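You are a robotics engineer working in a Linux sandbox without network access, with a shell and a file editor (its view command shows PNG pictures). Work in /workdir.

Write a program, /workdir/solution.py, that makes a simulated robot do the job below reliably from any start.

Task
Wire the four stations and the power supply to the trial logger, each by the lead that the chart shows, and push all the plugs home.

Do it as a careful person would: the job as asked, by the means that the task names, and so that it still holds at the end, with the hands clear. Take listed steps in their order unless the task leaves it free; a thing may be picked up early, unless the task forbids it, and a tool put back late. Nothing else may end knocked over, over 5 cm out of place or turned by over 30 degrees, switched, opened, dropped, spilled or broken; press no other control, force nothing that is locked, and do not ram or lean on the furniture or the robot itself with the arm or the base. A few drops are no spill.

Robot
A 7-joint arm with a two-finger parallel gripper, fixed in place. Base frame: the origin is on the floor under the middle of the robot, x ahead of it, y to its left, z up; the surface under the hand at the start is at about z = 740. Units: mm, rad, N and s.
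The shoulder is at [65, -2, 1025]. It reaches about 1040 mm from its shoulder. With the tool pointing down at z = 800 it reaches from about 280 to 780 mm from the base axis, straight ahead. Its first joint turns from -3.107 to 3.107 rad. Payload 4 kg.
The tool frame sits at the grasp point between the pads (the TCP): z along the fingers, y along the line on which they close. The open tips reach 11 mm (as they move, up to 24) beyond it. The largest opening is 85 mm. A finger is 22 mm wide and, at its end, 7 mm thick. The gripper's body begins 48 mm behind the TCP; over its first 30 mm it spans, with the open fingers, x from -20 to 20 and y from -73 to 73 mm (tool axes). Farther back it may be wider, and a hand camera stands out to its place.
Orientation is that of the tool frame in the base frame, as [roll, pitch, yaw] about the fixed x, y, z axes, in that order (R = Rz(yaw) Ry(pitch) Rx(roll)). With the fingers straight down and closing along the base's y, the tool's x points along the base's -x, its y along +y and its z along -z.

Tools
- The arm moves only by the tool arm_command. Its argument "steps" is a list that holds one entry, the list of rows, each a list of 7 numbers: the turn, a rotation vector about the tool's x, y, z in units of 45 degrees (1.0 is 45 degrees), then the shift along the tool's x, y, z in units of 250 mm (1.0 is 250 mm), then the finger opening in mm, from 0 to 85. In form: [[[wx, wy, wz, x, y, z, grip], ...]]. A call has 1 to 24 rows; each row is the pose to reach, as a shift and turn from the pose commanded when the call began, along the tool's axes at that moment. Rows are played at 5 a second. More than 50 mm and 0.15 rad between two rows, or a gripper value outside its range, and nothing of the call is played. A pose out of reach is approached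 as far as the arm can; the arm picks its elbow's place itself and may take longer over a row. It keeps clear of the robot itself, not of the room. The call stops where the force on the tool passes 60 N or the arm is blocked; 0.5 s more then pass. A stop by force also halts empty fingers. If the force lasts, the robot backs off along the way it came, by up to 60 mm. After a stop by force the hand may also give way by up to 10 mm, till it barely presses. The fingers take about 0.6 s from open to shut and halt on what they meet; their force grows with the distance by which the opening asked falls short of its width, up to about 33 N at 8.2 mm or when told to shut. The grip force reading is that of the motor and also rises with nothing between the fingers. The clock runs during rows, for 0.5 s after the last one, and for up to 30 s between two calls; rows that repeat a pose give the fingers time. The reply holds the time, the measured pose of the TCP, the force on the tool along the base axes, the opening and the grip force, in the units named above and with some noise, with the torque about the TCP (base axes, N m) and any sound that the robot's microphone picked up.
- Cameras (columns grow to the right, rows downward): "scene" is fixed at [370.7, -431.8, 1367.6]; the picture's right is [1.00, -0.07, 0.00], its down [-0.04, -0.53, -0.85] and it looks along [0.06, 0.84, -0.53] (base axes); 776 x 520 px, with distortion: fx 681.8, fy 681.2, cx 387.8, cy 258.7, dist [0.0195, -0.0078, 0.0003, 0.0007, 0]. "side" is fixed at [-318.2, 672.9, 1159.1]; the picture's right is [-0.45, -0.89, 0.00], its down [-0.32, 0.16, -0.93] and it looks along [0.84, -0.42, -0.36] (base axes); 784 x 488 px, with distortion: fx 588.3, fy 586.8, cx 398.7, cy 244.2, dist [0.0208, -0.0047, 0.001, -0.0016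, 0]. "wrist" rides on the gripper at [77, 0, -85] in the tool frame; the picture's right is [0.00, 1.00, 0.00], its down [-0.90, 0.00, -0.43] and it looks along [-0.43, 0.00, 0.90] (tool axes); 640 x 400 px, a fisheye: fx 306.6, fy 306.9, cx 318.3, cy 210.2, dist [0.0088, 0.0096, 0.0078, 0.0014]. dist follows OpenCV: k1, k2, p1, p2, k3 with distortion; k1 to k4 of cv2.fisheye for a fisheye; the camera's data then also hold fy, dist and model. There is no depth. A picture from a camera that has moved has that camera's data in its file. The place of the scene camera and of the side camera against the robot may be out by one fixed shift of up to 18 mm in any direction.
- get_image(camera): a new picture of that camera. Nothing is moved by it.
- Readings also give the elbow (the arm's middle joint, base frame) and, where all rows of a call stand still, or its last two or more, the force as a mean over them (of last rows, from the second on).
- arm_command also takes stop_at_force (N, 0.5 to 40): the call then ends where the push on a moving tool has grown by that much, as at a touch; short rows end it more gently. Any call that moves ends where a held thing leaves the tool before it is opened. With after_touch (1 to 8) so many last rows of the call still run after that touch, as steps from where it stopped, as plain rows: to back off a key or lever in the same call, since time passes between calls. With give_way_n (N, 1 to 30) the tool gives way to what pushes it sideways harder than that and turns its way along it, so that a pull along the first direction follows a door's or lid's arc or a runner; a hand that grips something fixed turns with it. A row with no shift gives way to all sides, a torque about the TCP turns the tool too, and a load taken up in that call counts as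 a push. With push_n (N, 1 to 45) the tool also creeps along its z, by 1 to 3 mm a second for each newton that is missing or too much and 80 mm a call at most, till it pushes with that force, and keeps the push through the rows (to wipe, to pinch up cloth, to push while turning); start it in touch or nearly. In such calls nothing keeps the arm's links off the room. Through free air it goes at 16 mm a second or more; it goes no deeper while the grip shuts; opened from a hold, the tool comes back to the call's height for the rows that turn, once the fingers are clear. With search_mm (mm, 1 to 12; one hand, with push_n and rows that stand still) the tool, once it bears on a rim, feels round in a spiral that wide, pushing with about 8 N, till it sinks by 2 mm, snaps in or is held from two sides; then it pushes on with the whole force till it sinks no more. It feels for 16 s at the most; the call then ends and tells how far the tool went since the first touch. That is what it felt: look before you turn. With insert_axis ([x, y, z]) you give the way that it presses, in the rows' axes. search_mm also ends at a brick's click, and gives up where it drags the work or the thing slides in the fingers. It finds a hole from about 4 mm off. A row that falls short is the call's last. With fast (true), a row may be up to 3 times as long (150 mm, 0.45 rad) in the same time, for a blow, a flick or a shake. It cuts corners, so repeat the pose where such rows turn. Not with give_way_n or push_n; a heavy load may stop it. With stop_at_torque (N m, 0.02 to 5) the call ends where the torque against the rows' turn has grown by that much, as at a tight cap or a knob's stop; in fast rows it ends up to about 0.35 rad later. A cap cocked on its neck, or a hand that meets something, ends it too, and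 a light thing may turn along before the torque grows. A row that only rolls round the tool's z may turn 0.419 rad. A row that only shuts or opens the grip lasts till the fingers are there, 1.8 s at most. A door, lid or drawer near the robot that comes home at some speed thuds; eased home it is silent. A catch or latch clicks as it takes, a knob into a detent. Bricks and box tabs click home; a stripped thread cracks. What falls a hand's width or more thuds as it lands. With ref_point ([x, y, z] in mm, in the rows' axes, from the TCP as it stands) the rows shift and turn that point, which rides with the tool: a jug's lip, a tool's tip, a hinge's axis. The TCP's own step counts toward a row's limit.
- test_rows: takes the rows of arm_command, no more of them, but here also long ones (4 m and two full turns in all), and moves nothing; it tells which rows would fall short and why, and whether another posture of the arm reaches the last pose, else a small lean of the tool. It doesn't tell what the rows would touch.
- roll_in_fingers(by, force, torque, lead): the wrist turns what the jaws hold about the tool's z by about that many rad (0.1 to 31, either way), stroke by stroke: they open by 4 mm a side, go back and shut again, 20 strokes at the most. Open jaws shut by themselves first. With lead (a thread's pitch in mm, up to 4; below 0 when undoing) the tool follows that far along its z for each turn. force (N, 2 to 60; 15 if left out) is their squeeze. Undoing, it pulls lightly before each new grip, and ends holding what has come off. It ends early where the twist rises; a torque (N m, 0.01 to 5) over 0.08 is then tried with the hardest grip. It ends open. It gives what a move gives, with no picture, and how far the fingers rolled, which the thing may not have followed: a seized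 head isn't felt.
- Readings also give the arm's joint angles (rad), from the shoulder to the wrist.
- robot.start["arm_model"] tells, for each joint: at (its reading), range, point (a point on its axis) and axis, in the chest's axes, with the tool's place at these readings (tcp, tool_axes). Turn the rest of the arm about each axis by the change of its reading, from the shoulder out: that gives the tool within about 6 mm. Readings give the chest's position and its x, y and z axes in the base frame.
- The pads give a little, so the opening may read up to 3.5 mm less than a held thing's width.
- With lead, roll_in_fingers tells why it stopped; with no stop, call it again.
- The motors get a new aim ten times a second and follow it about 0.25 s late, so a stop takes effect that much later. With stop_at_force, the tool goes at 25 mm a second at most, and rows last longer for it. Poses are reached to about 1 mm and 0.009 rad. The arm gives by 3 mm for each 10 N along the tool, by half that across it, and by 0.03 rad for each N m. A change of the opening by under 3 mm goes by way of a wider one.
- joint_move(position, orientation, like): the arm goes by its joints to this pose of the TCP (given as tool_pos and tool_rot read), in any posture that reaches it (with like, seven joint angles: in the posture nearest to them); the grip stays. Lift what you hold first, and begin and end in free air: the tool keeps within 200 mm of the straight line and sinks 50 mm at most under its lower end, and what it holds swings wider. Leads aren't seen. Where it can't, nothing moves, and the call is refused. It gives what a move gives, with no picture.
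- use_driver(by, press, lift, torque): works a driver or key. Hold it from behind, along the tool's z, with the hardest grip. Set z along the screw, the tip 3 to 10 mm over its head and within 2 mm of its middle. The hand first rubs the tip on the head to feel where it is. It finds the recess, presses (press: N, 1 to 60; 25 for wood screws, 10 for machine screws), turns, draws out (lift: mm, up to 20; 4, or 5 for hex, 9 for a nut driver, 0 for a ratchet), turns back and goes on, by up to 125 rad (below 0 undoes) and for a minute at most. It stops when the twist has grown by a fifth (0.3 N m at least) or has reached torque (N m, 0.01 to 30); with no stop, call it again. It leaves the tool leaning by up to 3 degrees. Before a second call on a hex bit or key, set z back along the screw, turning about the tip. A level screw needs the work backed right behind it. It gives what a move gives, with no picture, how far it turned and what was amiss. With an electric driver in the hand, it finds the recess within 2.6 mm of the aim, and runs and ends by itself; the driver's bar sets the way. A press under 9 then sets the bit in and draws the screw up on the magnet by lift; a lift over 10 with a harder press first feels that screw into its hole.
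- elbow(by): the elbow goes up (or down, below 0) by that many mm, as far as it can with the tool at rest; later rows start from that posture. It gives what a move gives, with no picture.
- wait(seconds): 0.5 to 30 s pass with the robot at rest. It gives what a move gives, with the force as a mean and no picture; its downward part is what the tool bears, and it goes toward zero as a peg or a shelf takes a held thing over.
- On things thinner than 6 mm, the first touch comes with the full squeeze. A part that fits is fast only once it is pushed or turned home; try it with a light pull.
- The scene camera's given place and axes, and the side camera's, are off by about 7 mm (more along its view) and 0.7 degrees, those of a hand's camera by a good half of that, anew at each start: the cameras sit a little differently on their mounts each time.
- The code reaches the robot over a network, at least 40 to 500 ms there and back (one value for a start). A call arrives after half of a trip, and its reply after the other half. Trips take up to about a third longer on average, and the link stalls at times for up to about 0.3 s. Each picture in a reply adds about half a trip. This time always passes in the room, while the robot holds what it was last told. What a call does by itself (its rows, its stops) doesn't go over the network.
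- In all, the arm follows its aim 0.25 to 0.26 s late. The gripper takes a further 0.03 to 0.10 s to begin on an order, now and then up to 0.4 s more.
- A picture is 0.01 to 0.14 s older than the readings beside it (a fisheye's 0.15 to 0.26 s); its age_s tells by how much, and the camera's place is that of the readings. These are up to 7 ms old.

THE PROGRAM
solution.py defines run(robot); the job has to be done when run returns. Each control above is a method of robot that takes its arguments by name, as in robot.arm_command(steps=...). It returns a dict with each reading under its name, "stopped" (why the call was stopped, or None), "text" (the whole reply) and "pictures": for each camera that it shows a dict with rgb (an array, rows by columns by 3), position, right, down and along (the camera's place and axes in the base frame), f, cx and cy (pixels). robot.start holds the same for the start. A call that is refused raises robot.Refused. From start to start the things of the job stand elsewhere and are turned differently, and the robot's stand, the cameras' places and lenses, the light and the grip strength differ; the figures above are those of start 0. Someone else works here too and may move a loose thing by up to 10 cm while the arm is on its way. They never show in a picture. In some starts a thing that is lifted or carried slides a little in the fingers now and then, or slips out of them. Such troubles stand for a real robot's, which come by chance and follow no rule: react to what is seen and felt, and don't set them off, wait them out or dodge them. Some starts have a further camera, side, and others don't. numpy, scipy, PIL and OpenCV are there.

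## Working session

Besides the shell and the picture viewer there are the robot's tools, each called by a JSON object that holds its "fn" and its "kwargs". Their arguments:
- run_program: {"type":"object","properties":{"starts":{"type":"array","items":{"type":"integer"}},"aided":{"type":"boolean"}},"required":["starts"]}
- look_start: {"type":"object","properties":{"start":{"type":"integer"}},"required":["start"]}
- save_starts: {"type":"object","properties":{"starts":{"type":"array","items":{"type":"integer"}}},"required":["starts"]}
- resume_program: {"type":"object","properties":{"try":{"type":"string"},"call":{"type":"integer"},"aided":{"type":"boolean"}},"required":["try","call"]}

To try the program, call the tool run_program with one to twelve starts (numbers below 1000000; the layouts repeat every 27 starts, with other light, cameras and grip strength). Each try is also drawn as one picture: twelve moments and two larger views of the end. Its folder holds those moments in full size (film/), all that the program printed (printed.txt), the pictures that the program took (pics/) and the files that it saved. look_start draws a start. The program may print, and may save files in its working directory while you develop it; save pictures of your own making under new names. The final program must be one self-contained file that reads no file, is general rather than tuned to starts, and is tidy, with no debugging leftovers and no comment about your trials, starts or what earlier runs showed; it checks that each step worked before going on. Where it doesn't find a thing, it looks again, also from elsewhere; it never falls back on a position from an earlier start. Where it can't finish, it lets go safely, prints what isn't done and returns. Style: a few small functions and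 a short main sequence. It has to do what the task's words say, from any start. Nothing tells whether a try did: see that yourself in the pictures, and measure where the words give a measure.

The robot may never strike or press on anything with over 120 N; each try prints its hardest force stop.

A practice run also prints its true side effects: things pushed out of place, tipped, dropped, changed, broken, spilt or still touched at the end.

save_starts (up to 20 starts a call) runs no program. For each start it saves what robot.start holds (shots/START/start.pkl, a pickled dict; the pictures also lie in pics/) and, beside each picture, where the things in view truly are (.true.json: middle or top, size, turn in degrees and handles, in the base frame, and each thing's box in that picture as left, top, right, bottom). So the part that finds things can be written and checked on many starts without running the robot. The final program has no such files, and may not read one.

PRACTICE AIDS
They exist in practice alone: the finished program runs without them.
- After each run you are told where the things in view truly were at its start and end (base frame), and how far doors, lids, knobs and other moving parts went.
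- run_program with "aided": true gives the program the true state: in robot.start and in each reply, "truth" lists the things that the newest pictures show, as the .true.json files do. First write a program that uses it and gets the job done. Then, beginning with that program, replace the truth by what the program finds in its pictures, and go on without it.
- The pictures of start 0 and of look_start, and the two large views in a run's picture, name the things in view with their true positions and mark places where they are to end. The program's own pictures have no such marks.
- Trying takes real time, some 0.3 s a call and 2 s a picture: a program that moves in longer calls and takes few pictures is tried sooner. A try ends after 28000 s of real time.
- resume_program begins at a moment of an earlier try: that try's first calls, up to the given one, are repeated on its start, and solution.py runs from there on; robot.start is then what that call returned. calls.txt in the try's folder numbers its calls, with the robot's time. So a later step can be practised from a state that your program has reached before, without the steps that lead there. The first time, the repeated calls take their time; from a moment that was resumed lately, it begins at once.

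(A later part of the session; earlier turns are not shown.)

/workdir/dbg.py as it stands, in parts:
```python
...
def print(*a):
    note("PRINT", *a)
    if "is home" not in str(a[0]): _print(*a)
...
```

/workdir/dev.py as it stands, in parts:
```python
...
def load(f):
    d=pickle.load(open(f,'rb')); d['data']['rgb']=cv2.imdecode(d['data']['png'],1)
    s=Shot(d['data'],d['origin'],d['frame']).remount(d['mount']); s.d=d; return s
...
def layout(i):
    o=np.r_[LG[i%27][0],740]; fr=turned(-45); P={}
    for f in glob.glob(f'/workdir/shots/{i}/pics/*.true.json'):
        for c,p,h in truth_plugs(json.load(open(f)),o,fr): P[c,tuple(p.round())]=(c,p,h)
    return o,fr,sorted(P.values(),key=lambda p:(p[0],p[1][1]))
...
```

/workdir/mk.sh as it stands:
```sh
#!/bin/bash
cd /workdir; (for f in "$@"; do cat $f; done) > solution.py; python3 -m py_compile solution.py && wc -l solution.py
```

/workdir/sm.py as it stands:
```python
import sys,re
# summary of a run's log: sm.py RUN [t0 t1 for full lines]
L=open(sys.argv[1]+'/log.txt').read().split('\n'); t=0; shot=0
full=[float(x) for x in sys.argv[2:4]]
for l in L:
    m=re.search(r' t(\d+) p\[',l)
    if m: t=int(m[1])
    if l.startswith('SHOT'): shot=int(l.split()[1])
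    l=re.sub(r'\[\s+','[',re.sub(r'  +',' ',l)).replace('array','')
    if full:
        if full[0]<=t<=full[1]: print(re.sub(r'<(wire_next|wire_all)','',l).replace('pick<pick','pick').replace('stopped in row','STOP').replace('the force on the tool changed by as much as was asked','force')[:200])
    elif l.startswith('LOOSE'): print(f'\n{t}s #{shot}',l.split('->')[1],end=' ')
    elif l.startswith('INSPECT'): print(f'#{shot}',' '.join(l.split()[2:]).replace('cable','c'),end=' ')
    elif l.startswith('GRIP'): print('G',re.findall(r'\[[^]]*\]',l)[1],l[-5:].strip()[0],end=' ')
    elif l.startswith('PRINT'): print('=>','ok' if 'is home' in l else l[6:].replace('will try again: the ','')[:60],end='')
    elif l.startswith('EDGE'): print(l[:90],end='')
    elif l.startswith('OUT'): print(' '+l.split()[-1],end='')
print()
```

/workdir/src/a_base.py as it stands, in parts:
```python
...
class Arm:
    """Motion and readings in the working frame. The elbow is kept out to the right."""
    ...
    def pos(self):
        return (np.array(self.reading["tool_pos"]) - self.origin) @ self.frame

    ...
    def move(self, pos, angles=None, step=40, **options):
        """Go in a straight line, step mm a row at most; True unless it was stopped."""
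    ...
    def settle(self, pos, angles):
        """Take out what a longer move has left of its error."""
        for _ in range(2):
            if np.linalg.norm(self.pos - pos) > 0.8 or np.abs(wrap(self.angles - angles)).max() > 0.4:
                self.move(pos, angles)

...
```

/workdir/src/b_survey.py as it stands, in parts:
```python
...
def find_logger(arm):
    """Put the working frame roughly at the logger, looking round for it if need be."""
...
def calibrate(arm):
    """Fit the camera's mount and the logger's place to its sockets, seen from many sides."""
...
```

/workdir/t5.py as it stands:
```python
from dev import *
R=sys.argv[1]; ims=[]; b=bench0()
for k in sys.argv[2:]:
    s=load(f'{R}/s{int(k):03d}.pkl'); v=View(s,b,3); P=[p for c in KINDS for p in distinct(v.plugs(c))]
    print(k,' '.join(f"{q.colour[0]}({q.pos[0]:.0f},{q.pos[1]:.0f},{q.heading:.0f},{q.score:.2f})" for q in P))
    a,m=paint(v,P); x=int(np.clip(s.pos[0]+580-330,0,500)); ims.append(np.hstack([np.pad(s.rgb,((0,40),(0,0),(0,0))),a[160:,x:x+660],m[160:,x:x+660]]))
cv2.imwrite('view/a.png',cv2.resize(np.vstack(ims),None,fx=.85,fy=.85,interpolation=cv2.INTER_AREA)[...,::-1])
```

```bash
cd /workdir && python3 sm.py runs/010_start19 150 335 | cut -c1-190; ls runs/010_start19 runs/010_start19/film
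```

```text
move<go<travel<look t154 p[115.3 -58.5 185.2] a[90.1 -0. -0.1] F[0.1 0.2 0.1] gap 85.3 q[-0.1 1.2 -1.6 1.2 -2. -1.7 -0.4] 
SHOT 19 look<inspect<inspect
INSPECT blue [115. -133.1 6. ] 175 0.88 cable 50 err (([0.3, 0.1, -0.7]), 0, 90)
GRIP [121.4 -125.1 30.7] [175.3 8. -19. ] [-2. 0. 26.7] True
move<go<travel<pick t160 p[124.3 -127.3 104.3] a[175.5 8.2 -18.8] F[0.4 -0.4 -0.3] gap 24.0 q[-0.1 1.3 -1.5 1.2 -2.1 -1.8 1.2] 
move<pick<transfer t163 p[119.4 -125.5 45.8] a[175.3 8. -19.2] F[-0.1 0.4 0.8] gap 24.0 q[-0.1 1.4 -1.4 1.2 -2. -1.7 1.1] 
move<settle<pick t164 p[121.9 -125.2 47.2] a[175.3 8.1 -18.8] F[-0.1 -0.2 -0.5] gap 24.0 q[-0.1 1.4 -1.4 1.2 -2. -1.7 1.2] 
move<pick<transfer t166 p[122.6 -125.6 31.5] a[175.2 7.8 -19.2] F[0.2 -0.2 2.8] gap 24.0 q[-0.1 1.4 -1.4 1.2 -2. -1.7 1.2] 
set_grip<pick<transfer t167 p[123.4 -123.9 35. ] a[175.1 7.6 -19.1] F[0.1 1.6 7.2] gap 0.0 q[-0.1 1.4 -1.4 1.2 -2. -1.7 1.2] 
PRINT will try again: the blue plug is not rightly in the fingers (gap 0.0 mm)
set_grip<let_go t169 p[123.4 -123.8 35.1] a[175.1 7.6 -19.1] F[0.1 0.3 0.3] gap 7.9 q[-0.1 1.4 -1.4 1.2 -2. -1.7 1.2] 
move<let_go t171 p[120.3 -123.4 102.8] a[175.2 7.6 -19. ] F[1.1 -0.4 -0.1] gap 7.9 q[-0.1 1.3 -1.4 1.2 -2.1 -1.8 1.2] 
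move<go<travel<look t172 p[120.9 -124.4 104. ] a[175.1 7.6 -19.2] F[0.1 0.3 0.2] gap 85.4 q[-0.1 1.3 -1.4 1.2 -2.1 -1.8 1.2] 
move<go<travel<look t175 p[172.3 -76.5 228.1] a[89.9 0.3 -0.4] F[0.1 -0.1 -1.2] gap 85.4 q[-0.1 1. -1.3 1.2 -2.2 -1.6 -0.2] 
SHOT 20 look<find_loose
move<go<travel<look t180 p[-168.6 -74.4 232.1] a[89.9 -0.2 0.4] F[0.4 -0.1 -0.5] gap 85.4 q[0.4 0.9 -1.2 1.3 -2.3 -1.5 -0.8] 
SHOT 21 look<find_loose
LOOSE r(-142,-74,-1,0.89) r(-140,-37,0,0.87) y(-36,-30,21,0.89) y(-24,-64,20,0.87) g(-147,-155,7,0.90) g(-151,-119,7,0.89) b(119,-167,-171,0.83) b(113,-146,-179,0.69) -> blue DATA
move<go<travel<look t186 p[116.2 -97.3 183.5] a[90.1 -0. -0.1] F[-0.1 -0.1 0.2] gap 85.4 q[-0.1 1. -1.3 1.4 -2.2 -1.4 -0.3] 
SHOT 22 look<inspect<inspect
INSPECT blue [118.8 -166.6 6. ] -171 0.79 cable 50 err (([0.1, 0.2, -0.7]), 0, 90)
GRIP [125.7 -174.1 30.7] [-171. 8. 19.] [-2. 0. 26.7] True
move<go<travel<pick t191 p[124.8 -173.2 103.4] a[-171.4 8.3 19.2] F[-0.1 -0.3 1. ] gap 23.6 q[-0.6 1.3 -1.6 1.9 -1.8 -1.2 1.2] 
move<pick<transfer t195 p[125. -174.8 44.7] a[-170.9 8.1 18.8] F[-0.6 0.6 -0.5] gap 23.6 q[-0.6 1.4 -1.5 2. -1.7 -1.1 1.2] 
move<settle<pick t196 p[126.1 -173.7 47.2] a[-170.8 7.7 19. ] F[0.3 0. -0.4] gap 23.6 q[-0.6 1.4 -1.5 2. -1.7 -1.1 1.2] 
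move<pick<transfer t198 p[126.5 -174.6 31.6] a[-171.2 8.1 19.1] F[0.4 -0.7 1. ] gap 24.1 q[-0.6 1.4 -1.5 2. -1.7 -1.1 1.2] 
set_grip<pick<transfer t199 p[127.4 -175.8 35.2] a[-171.2 7.7 19.2] F[0.5 -1.7 6. ] gap 0.0 q[-0.6 1.4 -1.5 2. -1.7 -1.1 1.2] STOP 3: the held thing left the tool; the commanded pose is now 
PRINT will try again: the blue plug is not rightly in the fingers (gap 0.0 mm)
set_grip<let_go t201 p[127.4 -175.6 35.2] a[-171.2 7.7 19.2] F[-0. -0.3 -0. ] gap 8.1 q[-0.6 1.4 -1.5 2. -1.7 -1.1 1.2] 
move<let_go t202 p[127.7 -174.5 105.3] a[-171.2 7.7 19.2] F[-0.5 -0.1 -0.2] gap 8.1 q[-0.6 1.3 -1.6 1.9 -1.8 -1.2 1.2] 
move<go<travel<look t206 p[170.5 -77.5 228.8] a[89.9 -0.2 -0.3] F[0. -0.6 -0.6] gap 85.2 q[-0.1 1. -1.3 1.2 -2.2 -1.6 -0.1] 
SHOT 23 look<find_loose
move<go<travel<look t211 p[-173.9 -74.6 231.5] a[89.9 -0.1 0.1] F[0.2 0.5 0.7] gap 85.2 q[0.5 0.9 -1.2 1.3 -2.3 -1.5 -0.8] 
SHOT 24 look<find_loose
LOOSE r(-140,-38,-1,0.90) r(-142,-74,-1,0.89) y(-24,-64,20,0.88) y(-36,-30,21,0.88) g(-147,-155,7,0.90) g(-152,-119,7,0.89) b(117,-156,-175,0.68) b(113,-136,177,0.63) -> green FORCE
move<go<travel<look t214 p[-144.7 -84.9 184. ] a[89.9 -0. -0.1] F[0.4 0. -0.3] gap 85.2 q[0.4 0.9 -1.2 1.4 -2.3 -1.4 -0.8] 
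SHOT 25 look<inspect<inspect
INSPECT green [-147.4 -155.1 7. ] 8 0.9 cable 50 err (([-0.9, -0.1, -0.7]), 1, 90)
GRIP [-154.6 -156.1 26.6] [7.6 15. 0. ] [-1.9 -0. 20.8] False
move<go<travel<pick t218 p[1.9 -99.2 270.2] a[90.1 15.1 -0. ] F[0. -0.1 -0.8] gap 85.2 q[-0.2 0.7 -1.5 1.6 -2.3 -1.2 -0.6] 
REPOSE travel<pick<transfer t233 p[0.4 -99.9 270.2] a[89.9 14.8 -0. ] F[0.6 1.3 0.4] gap 85.2 q[-0.1 1.1 -1.9 1.6 1.3 1.7 2.3] 
move<go<travel<pick t236 p[-156.3 -157.2 105.6] a[7.6 15.4 -0.1] F[-0.7 -0.1 -0.5] gap 21.5 q[0.5 1.1 -1.4 1.7 1.2 1.6 0.3] 
move<pick<transfer t239 p[-154.4 -155.9 42.3] a[7.8 14.9 0. ] F[-0.9 -0.5 0.2] gap 21.5 q[0.5 1.2 -1.3 1.8 1.3 1.5 0.3] 
move<pick<transfer t241 p[-154.6 -154.7 26.8] a[7.8 14.9 0. ] F[-0.4 0.1 0.4] gap 21.5 q[0.5 1.2 -1.2 1.8 1.4 1.4 0.3] 
set_grip<pick<transfer t242 p[-154.6 -154.7 27. ] a[7.8 14.9 0. ] F[0.1 0.3 0.7] gap 14.1 q[0.5 1.2 -1.2 1.8 1.4 1.4 0.3] 
move<go<carry<transfer t244 p[-152.2 -155.7 111.8] a[7.7 14.8 -0. ] F[0.4 0.6 -0.6] gap 14.1 q[0.5 1.1 -1.4 1.7 1.2 1.6 0.4] 
move<go<carry<transfer t247 p[197.2 2.6 109.9] a[89.9 15. -0.2] F[-0.9 -0.2 0.4] gap 14.1 q[-0.2 1.4 -1.6 1.3 1.5 1.4 2.8] 
move<transfer t250 p[201.8 -2.2 61.2] a[89.8 15.1 0. ] F[-0.3 -0. 0.2] gap 14.1 q[-0.2 1.4 -1.6 1.3 1.5 1.4 2.8] 
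move<settle<transfer t251 p[199.5 0.6 59.8] a[90.2 15. -0. ] F[-0.5 0.1 -0.3] gap 14.1 q[-0.2 1.4 -1.6 1.3 1.5 1.3 2.8] 
move<push_home<transfer t253 p[200.1 20. 59.8] a[89.8 15.1 0.2] F[1.8 0.9 -0.5] gap 14.1 q[-0.2 1.4 -1.6 1.3 1.5 1.3 2.8] 
push_home<transfer t255 p[200.3 32.8 60. ] a[89.8 14.8 0.2] F[1.9 -2.9 0.7] gap 14.1 q[-0.1 1.4 -1.6 1.2 1.5 1.3 2.9] 
move<push_home<transfer t257 p[200.8 45. 60.2] a[89.9 14.5 -0. ] F[1.7 -0.8 0.7] gap 14.1 q[-0.1 1.4 -1.5 1.1 1.5 1.3 2.9] snap STOP 8: force; the commanded pos
set_grip<let_go<transfer t259 p[200. 45.7 60.4] a[90.1 15. 0. ] F[0.4 -0.4 0.2] gap 20.6 q[-0.1 1.4 -1.5 1.1 1.5 1.3 2.9] 
move<let_go<transfer t260 p[199.8 44.7 105.5] a[90. 15. 0.] F[-1.1 -0.1 0. ] gap 20.6 q[-0.1 1.4 -1.6 1.1 1.5 1.4 2.9] 
PRINT green plug is home in FORCE
move<go<travel<look t262 p[169.8 -73.9 229.9] a[90. 0. 0.1] F[-0. 0.1 0.1] gap 84.5 q[-0.1 1.2 -1.6 1.1 1.2 1.8 2.9] 
SHOT 26 look<find_loose
move<go<travel<look t267 p[-171. -77.5 227.2] a[89.9 -0.1 0.3] F[0.5 0.4 -0.1] gap 84.5 q[0.4 1.1 -1.6 1.3 1.1 1.7 2.2] 
SHOT 27 look<find_loose
LOOSE r(-140,-38,-1,0.90) r(-142,-71,3,0.89) y(-39,-31,22,0.88) y(-24,-64,20,0.88) g(-94,-109,150,0.85) b(117,-156,-175,0.68) b(113,-137,177,0.65) -> blue READER
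move<go<travel<look t272 p[108.8 -63.6 184.7] a[90. -0.1 0.1] F[0.1 -0.4 -0.1] gap 84.5 q[-0.1 1.2 -1.6 1.3 1.2 1.7 2.7] 
SHOT 28 look<inspect<inspect
INSPECT blue [113. -136.3 6. ] 176 0.74 cable 50 err (([0.2, -0.2, -0.7]), -1, 90)
GRIP [119.2 -128.2 30.7] [176.3 8. -19. ] [-2. -0. 26.7] True
move<go<travel<pick t277 p[6.4 -97.4 270.6] a[89.9 15.1 -0.3] F[0.4 -0.8 -0.1] gap 84.5 q[-0.2 1. -1.8 1.6 1.2 1.5 2.3] 
REPOSE travel<pick<transfer t293 p[0.5 -99.8 269.8] a[89.8 15.2 0. ] F[0. -0.3 -0.8] gap 84.5 q[-0.1 1.1 -1.9 1.7 -1.9 -1.7 -0.9] 
move<go<travel<pick t296 p[120. -128. 107.1] a[176.4 8.1 -19.2] F[-0.5 -1.1 0.1] gap 24.0 q[-0.1 1.3 -1.5 1.2 -2.1 -1.8 1.2] 
move<pick<transfer t299 p[118.3 -128.8 45. ] a[176.3 7.7 -19.1] F[1. 0.3 0.6] gap 24.0 q[-0.1 1.4 -1.4 1.2 -2. -1.7 1.1] 
move<settle<pick t301 p[118.8 -128.3 47.2] a[176.3 8. -18.6] F[0.5 -0.6 1.7] gap 24.0 q[-0.1 1.4 -1.4 1.2 -2. -1.7 1.2] 
move<settle<pick t302 p[119. -128.3 46.1] a[176.4 8.3 -19.4] F[-0.4 1.1 -0.5] gap 24.0 q[-0.1 1.4 -1.4 1.2 -2. -1.7 1.2] 
move<pick<transfer t304 p[119.3 -128.3 31.7] a[176.4 8.1 -18.8] F[-1.1 -1.5 3.9] gap 24.0 q[-0.1 1.4 -1.4 1.2 -2. -1.7 1.2] 
set_grip<pick<transfer t305 p[119.4 -128.2 32.8] a[176.5 7.9 -18.9] F[-0.1 -0.2 5. ] gap 18.2 q[-0.1 1.4 -1.4 1.2 -2. -1.7 1.2] 
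move<go<carry<transfer t306 p[119.3 -128.5 84.7] a[176.4 8.1 -18.8] F[0.3 -0.3 -0.3] gap 18.2 q[-0.1 1.4 -1.4 1.2 -2.1 -1.8 1.2] 
move<go<carry<transfer t310 p[301.2 21.4 92.7] a[90.1 7.9 0.2] F[-0.1 -1. -0.4] gap 17.4 q[-0.1 1.3 -1.3 0.8 -2. -1.4 0.1] 
move<transfer t311 p[298.3 24.2 69.3] a[89.8 8.3 0. ] F[0.1 -0.1 -0.2] gap 17.4 q[-0.1 1.3 -1.3 0.8 -2. -1.4 0.1] 
move<settle<transfer t313 p[300.8 22.7 67. ] a[90.1 7.9 -0.1] F[0.1 -0.3 -0.4] gap 17.4 q[-0.1 1.3 -1.3 0.8 -2. -1.4 0.1] 
move<settle<transfer t315 p[299.3 23.3 68.1] a[90.1 7.9 -0.1] F[0.8 0.6 -0.4] gap 17.4 q[-0.1 1.3 -1.3 0.8 -2. -1.4 0.1] 
move<push_home<transfer t317 p[300. 38.6 67.8] a[90.1 7.8 -0.1] F[-0.4 -0.5 -0.4] gap 17.4 q[-0. 1.4 -1.3 0.7 -2. -1.4 0.2] STOP 7: force; the commanded pos
push_home<transfer t323 p[302.4 42.3 61.6] a[89.9 7.9 -0.5] F[-1.5 -7.6 1. ] gap 0.2 q[-0. 1.4 -1.2 0.7 -2. -1.4 0.2] [3.7, 0.5, -6.3] STOP 3: the held thing left the tool; the commanded pos
move<push_home<transfer t325 p[303.5 53.7 62.1] a[89.8 7.7 -0.5] F[-0.1 -4. 0.9] gap 0.2 q[0. 1.4 -1.2 0.6 -2. -1.4 0.2] 
move<push_home<transfer t326 p[302.4 53. 60.5] a[89.9 7.9 -0.5] F[0.4 -0.4 -0.1] gap 0.2 q[0. 1.4 -1.2 0.6 -2. -1.4 0.2] 
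move<push_home<transfer t328 p[303.2 32.4 62.1] a[89.9 8. -0.5] F[0.2 -1.3 -0.1] gap 0.2 q[-0.1 1.4 -1.2 0.7 -2. -1.4 0.2] 
move<go<carry<put_down t330 p[304.4 32. 83.3] a[89.9 7.9 -0.5] F[-0.8 0.9 -0.2] gap 0.2 q[-0. 1.3 -1.3 0.7 -2. -1.4 0.2] 
move<go<carry<put_down t331 p[300.7 3.8 86.2] a[89.9 8.2 0. ] F[0.8 0.4 0.6] gap 0.2 q[-0.1 1.3 -1.3 0.9 -2. -1.4 0.1] 
PRINT will try again: the blue plug is not rightly in the fingers (gap 0.2 mm)
set_grip<let_go t332 p[300. 4.1 85.7] a[90.1 8.1 -0.1] F[0.1 -0. 0.1] gap 8.5 q[-0.1 1.3 -1.3 0.9 -2. -1.4 0.1] 
move<let_go t334 p[299.8 4.2 106.2] a[90.1 8.1 -0.1] F[-0.8 0.6 0.5] gap 8.5 q[-0.1 1.3 -1.3 0.9 -2. -1.4 0.1] 
move<go<travel<look t335 p[169.9 -78.3 229.8] a[89.8 0. 0.1] F[0.4 0.8 -0.9] gap 85.1 q[-0.1 1. -1.4 1.2 -2.2 -1.6 -0.2] 
SHOT 29 look<find_loose

runs/010_start19:
b013.pkl
b016.pkl
b019.pkl
b022.pkl
b025.pkl
b028.pkl
b031.pkl
b034.pkl
b037.pkl
b040.pkl
b043.pkl
b046.pkl
calls.txt
film
film.png
log.txt
pics
printed.txt
s001.pkl
s002.pkl
s003.pkl
s004.pkl
s005.pkl
s006.pkl
s007.pkl
s008.pkl
s009.pkl
s010.pkl
s011.pkl
s012.pkl
s013.pkl
s014.pkl
s015.pkl
s016.pkl
s017.pkl
s018.pkl
s019.pkl
s020.pkl
s021.pkl
s022.pkl
s023.pkl
s024.pkl
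s025.pkl
s026.pkl
s027.pkl
s028.pkl
s029.pkl
s030.pkl
s031.pkl
s032.pkl
s033.pkl
s034.pkl
s035.pkl
s036.pkl
s037.pkl
s038.pkl
s039.pkl
s040.pkl
s041.pkl
s042.pkl
s043.pkl
s044.pkl
s045.pkl
s046.pkl
s047.pkl
s048.pkl
solution.py

runs/010_start19/film:
00_0s.png
01_39s.png
02_63s.png
03_89s.png
04_114s.png
05_148s.png
06_191s.png
07_247s.png
08_310s.png
09_387s.png
10_481s.png
11_582s.png
```

```bash
cd /workdir && python3 t5.py runs/010_start19 19 22 46
```

```text
19 r(-144,-74,-1,0.80) r(-143,-38,-0,0.78) y(-38,-31,21,0.89) y(-26,-64,21,0.88) y(-141,-19,143,0.47) y(-121,-37,-47,0.43) g(-150,-155,7,0.80) g(-154,-120,7,0.76) b(121,-158,-172,0.89) b(115,-133,175,0.88) w(76,-22,99,0.54) w(447,58,68,0.50) w(433,27,-111,0.46) w(422,5,-118,0.43)
22 r(-144,-74,-0,0.79) r(-142,-38,-1,0.78) y(-26,-64,21,0.89) y(-38,-30,22,0.89) y(-140,-21,143,0.46) g(-149,-155,7,0.76) g(-154,-120,7,0.73) b(119,-167,-171,0.79) b(113,-146,-179,0.79) w(442,51,68,0.49) w(77,-23,103,0.46) w(432,30,-111,0.45) w(418,2,-121,0.43)
46 r(-73,-18,88,0.88) r(-331,49,94,0.73) y(-134,-30,-4,0.66) y(-126,-11,12,0.62) y(-171,-21,159,0.49) y(-195,-8,144,0.43) g(18,-19,89,0.85) g(245,52,86,0.65) b(66,-19,90,0.79) w(113,-17,87,0.82) w(112,-52,-91,0.47) w(-129,208,-180,0.42)
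```

View /workdir/view/a.png

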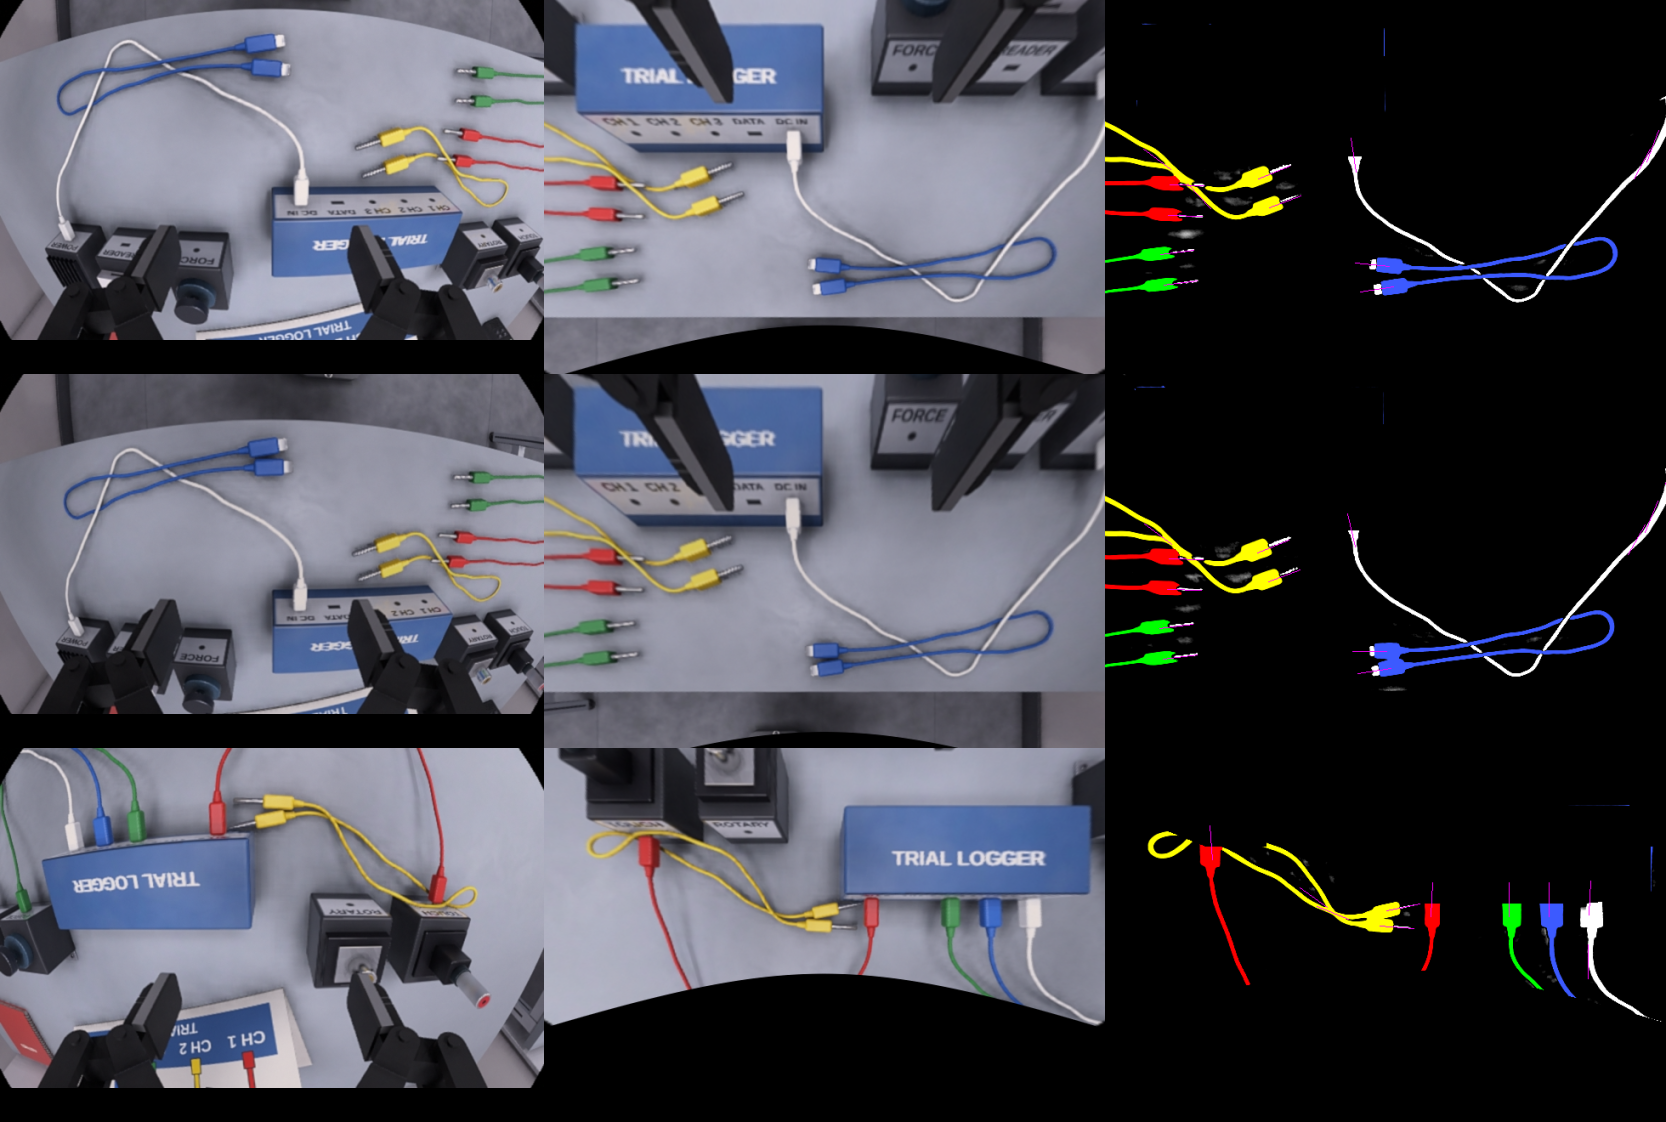

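```bash
cd /workdir && cat > x2.py <<'E'

def run(robot):
    np.set_printoptions(precision=1, suppress=True)
    arm = Arm(robot)
    find_logger(arm); calibrate(arm)
    arm.grip = 21.0
    arm.move(np.array([0, -60, 160.]), (0, 0, 0))
    A = (0, 0, 0)
    arm.move(np.array([0, 30, 110.]), A)
    arm.move(np.array([0, 30, 80.]), A, step=3, stop_at_force=2)
    top = arm.pos[2]; print("top touch", arm.pos, arm.gap)
    arm.move(np.array([0, 30, 120.]), A); arm.move(np.array([0, -50, 120.]), A)
    for d in (2, 4, 6, 9, 12, 15, 20, 26, 34, 44, 56):
        p = np.array([0, -30 - 0.6 * d, top - d])
        arm.move(np.r_[0, p[1], arm.pos[2]], A); arm.move(p, A); arm.settle(p, A)
        arm.move(np.r_[0, -10, p[2]], A, step=1.5, stop_at_force=2)
        print(d, arm.pos, "thick", round(-arm.pos[1] - arm.gap / 2, 1), arm.reading["ft_force"])
    arm.move(np.r_[0, -80, arm.pos[2]], A); arm.move(np.r_[0, -80, 160], A)
E
./mk.sh src/a_base.py src/b_survey.py x2.py
```

```text
396 solution.py
```

{"fn": "run_program", "kwargs": {"starts": [0], "aided": true}}

```text
start 0: the program ran to its end; ended at 102 s after 65 calls; force stops 0; side effects: none; picture: runs/011_start0/film.png
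truly, at the start (base frame, mm): red lead middle [260.0, 497.0, 742.0]; red plug middle [349.0, 365.0, 747.0], turned -139.0 degrees; red plug middle [376.0, 389.0, 747.0], turned -139.0 degrees; yellow lead middle [234.0, 637.0, 742.0]; yellow plug middle [310.0, 498.0, 747.0], turned -145.0 degrees; yellow plug middle [340.0, 519.0, 747.0], turned -145.0 degrees; green lead middle [186.0, 429.0, 742.0]; green plug middle [297.0, 315.0, 747.0], turned -129.0 degrees; green plug middle [320.0, 343.0, 747.0], turned -129.0 degrees; blue lead middle [474.0, 123.0, 742.0]; blue plug middle [362.0, 221.0, 746.0], turned 42.0 degrees; blue plug middle [389.0, 245.0, 746.0], turned 41.0 degrees; white lead middle [677.0, 163.0, 742.0]; white plug middle [558.0, 240.0, 747.0], turned 64.0 degrees; white plug middle [573.0, 272.0, 747.0], turned 64.0 degrees
truly, at the end (base frame, mm): red lead middle [260.0, 497.0, 742.0]; red plug middle [349.0, 365.0, 747.0], turned -139.0 degrees; red plug middle [376.0, 389.0, 747.0], turned -139.0 degrees; yellow lead middle [234.0, 637.0, 742.0]; yellow plug middle [310.0, 498.0, 747.0], turned -145.0 degrees; yellow plug middle [340.0, 519.0, 747.0], turned -145.0 degrees; green lead middle [186.0, 429.0, 742.0]; green plug middle [297.0, 315.0, 747.0], turned -129.0 degrees; green plug middle [320.0, 343.0, 747.0], turned -129.0 degrees; blue lead middle [474.0, 123.0, 742.0]; blue plug middle [362.0, 221.0, 746.0], turned 42.0 degrees; blue plug middle [389.0, 245.0, 746.0], turned 41.0 degrees; white lead middle [677.0, 163.0, 742.0]; white plug middle [558.0, 240.0, 747.0], turned 64.0 degrees; white plug middle [573.0, 272.0, 747.0], turned 64.0 degrees; wiring chart middle [705.0, 558.0, 873.0], turned -52.0 degrees
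top touch [ 0.2 29.3 94.6] 21.6
2 [  0.2 -17.7  93.1] thick 7.1 [-1.1, -0.8, 0.0]
4 [  0.3 -17.5  90.5] thick 6.7 [-0.2, -1.0, -0.1]
6 [ -0.3 -22.4  88.3] thick 11.8 [-0.9, -0.8, 0.1]
9 [ -0.6 -23.6  85.6] thick 13.0 [-1.1, -1.2, 0.5]
12 [  0.1 -24.2  82.7] thick 13.6 [-1.3, -1.7, 0.7]
15 [ -0.3 -24.3  79.9] thick 13.8 [-1.0, 0.2, 0.5]
20 [  0.6 -24.4  73.9] thick 13.7 [-0.4, -0.8, -0.7]
26 [ -0.  -24.5  68.4] thick 13.8 [-0.9, 0.5, 0.4]
34 [ -0.1 -25.2  60.4] thick 14.7 [-0.6, -1.6, -0.3]
44 [  0.1 -35.5  51.2] thick 24.7 [-0.3, 0.1, -0.1]
56 [  0.7 -46.1  39.3] thick 35.3 [-0.1, -0.8, 0.8]
```

```bash
cd /workdir && python3 - <<'E'
from dev import *
for i in range(27):
    o,fr,P=layout(i); seen={}
    for f in glob.glob(f'/workdir/shots/{i}/pics/*.true.json'):
        T=json.load(open(f)); T=T['things'] if isinstance(T,dict) else T
        for t in T:
            if 'plug' not in t['name'] and 'lead' not in t['name']: seen[t['name']]=t
    print(i,[(n[:12],((np.array(t['centre'])-o)@fr).round().tolist(),t['size'],t['yaw']+45,t.get('tilt')) for n,t in seen.items()])
E
python3 t5.py runs/010_start7 38 39 40
```

```text
0 []
1 []
2 []
3 []
4 []
5 []
6 []
7 []
8 []
9 []
10 []
11 [('wiring chart', [-64.0, 315.0, 133.0], [420.0, 193.0, 265.0], -10.0, 0)]
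12 []
13 []
14 []
15 []
16 []
17 []
18 []
19 []
20 []
21 []
22 []
23 []
24 []
25 []
26 []
38 r(-70,-23,84,0.55) r(574,344,-80,0.45) r(-320,41,98,0.43) y(-78,169,-9,0.90) y(-86,137,-2,0.50) y(-163,95,-106,0.50) y(-149,131,64,0.46) y(-164,78,100,0.45) g(21,-23,90,0.52) g(243,54,81,0.42) b(67,-20,98,0.51) w(113,-11,88,0.54)
39 r(-112,-13,94,0.56) r(-365,66,156,0.48) g(-19,-22,99,0.49) g(204,41,85,0.47) b(26,-21,101,0.46) b(316,42,92,0.46) w(69,-22,101,0.48)
40 r(-339,49,92,0.81) r(459,310,-134,0.47) y(-86,134,-10,0.91) y(-78,169,-10,0.90) y(-148,130,61,0.48) y(-163,92,-106,0.48) y(-156,119,77,0.47) y(-163,65,-94,0.47) g(228,49,90,0.81) b(343,50,89,0.79) b(51,-20,79,0.46) b(342,14,-93,0.43) w(96,-25,-90,0.59) w(68,94,1,0.59) w(-1,94,179,0.59) w(-17,94,179,0.58) w(-30,94,179,0.57) w(24,94,1,0.57)
```

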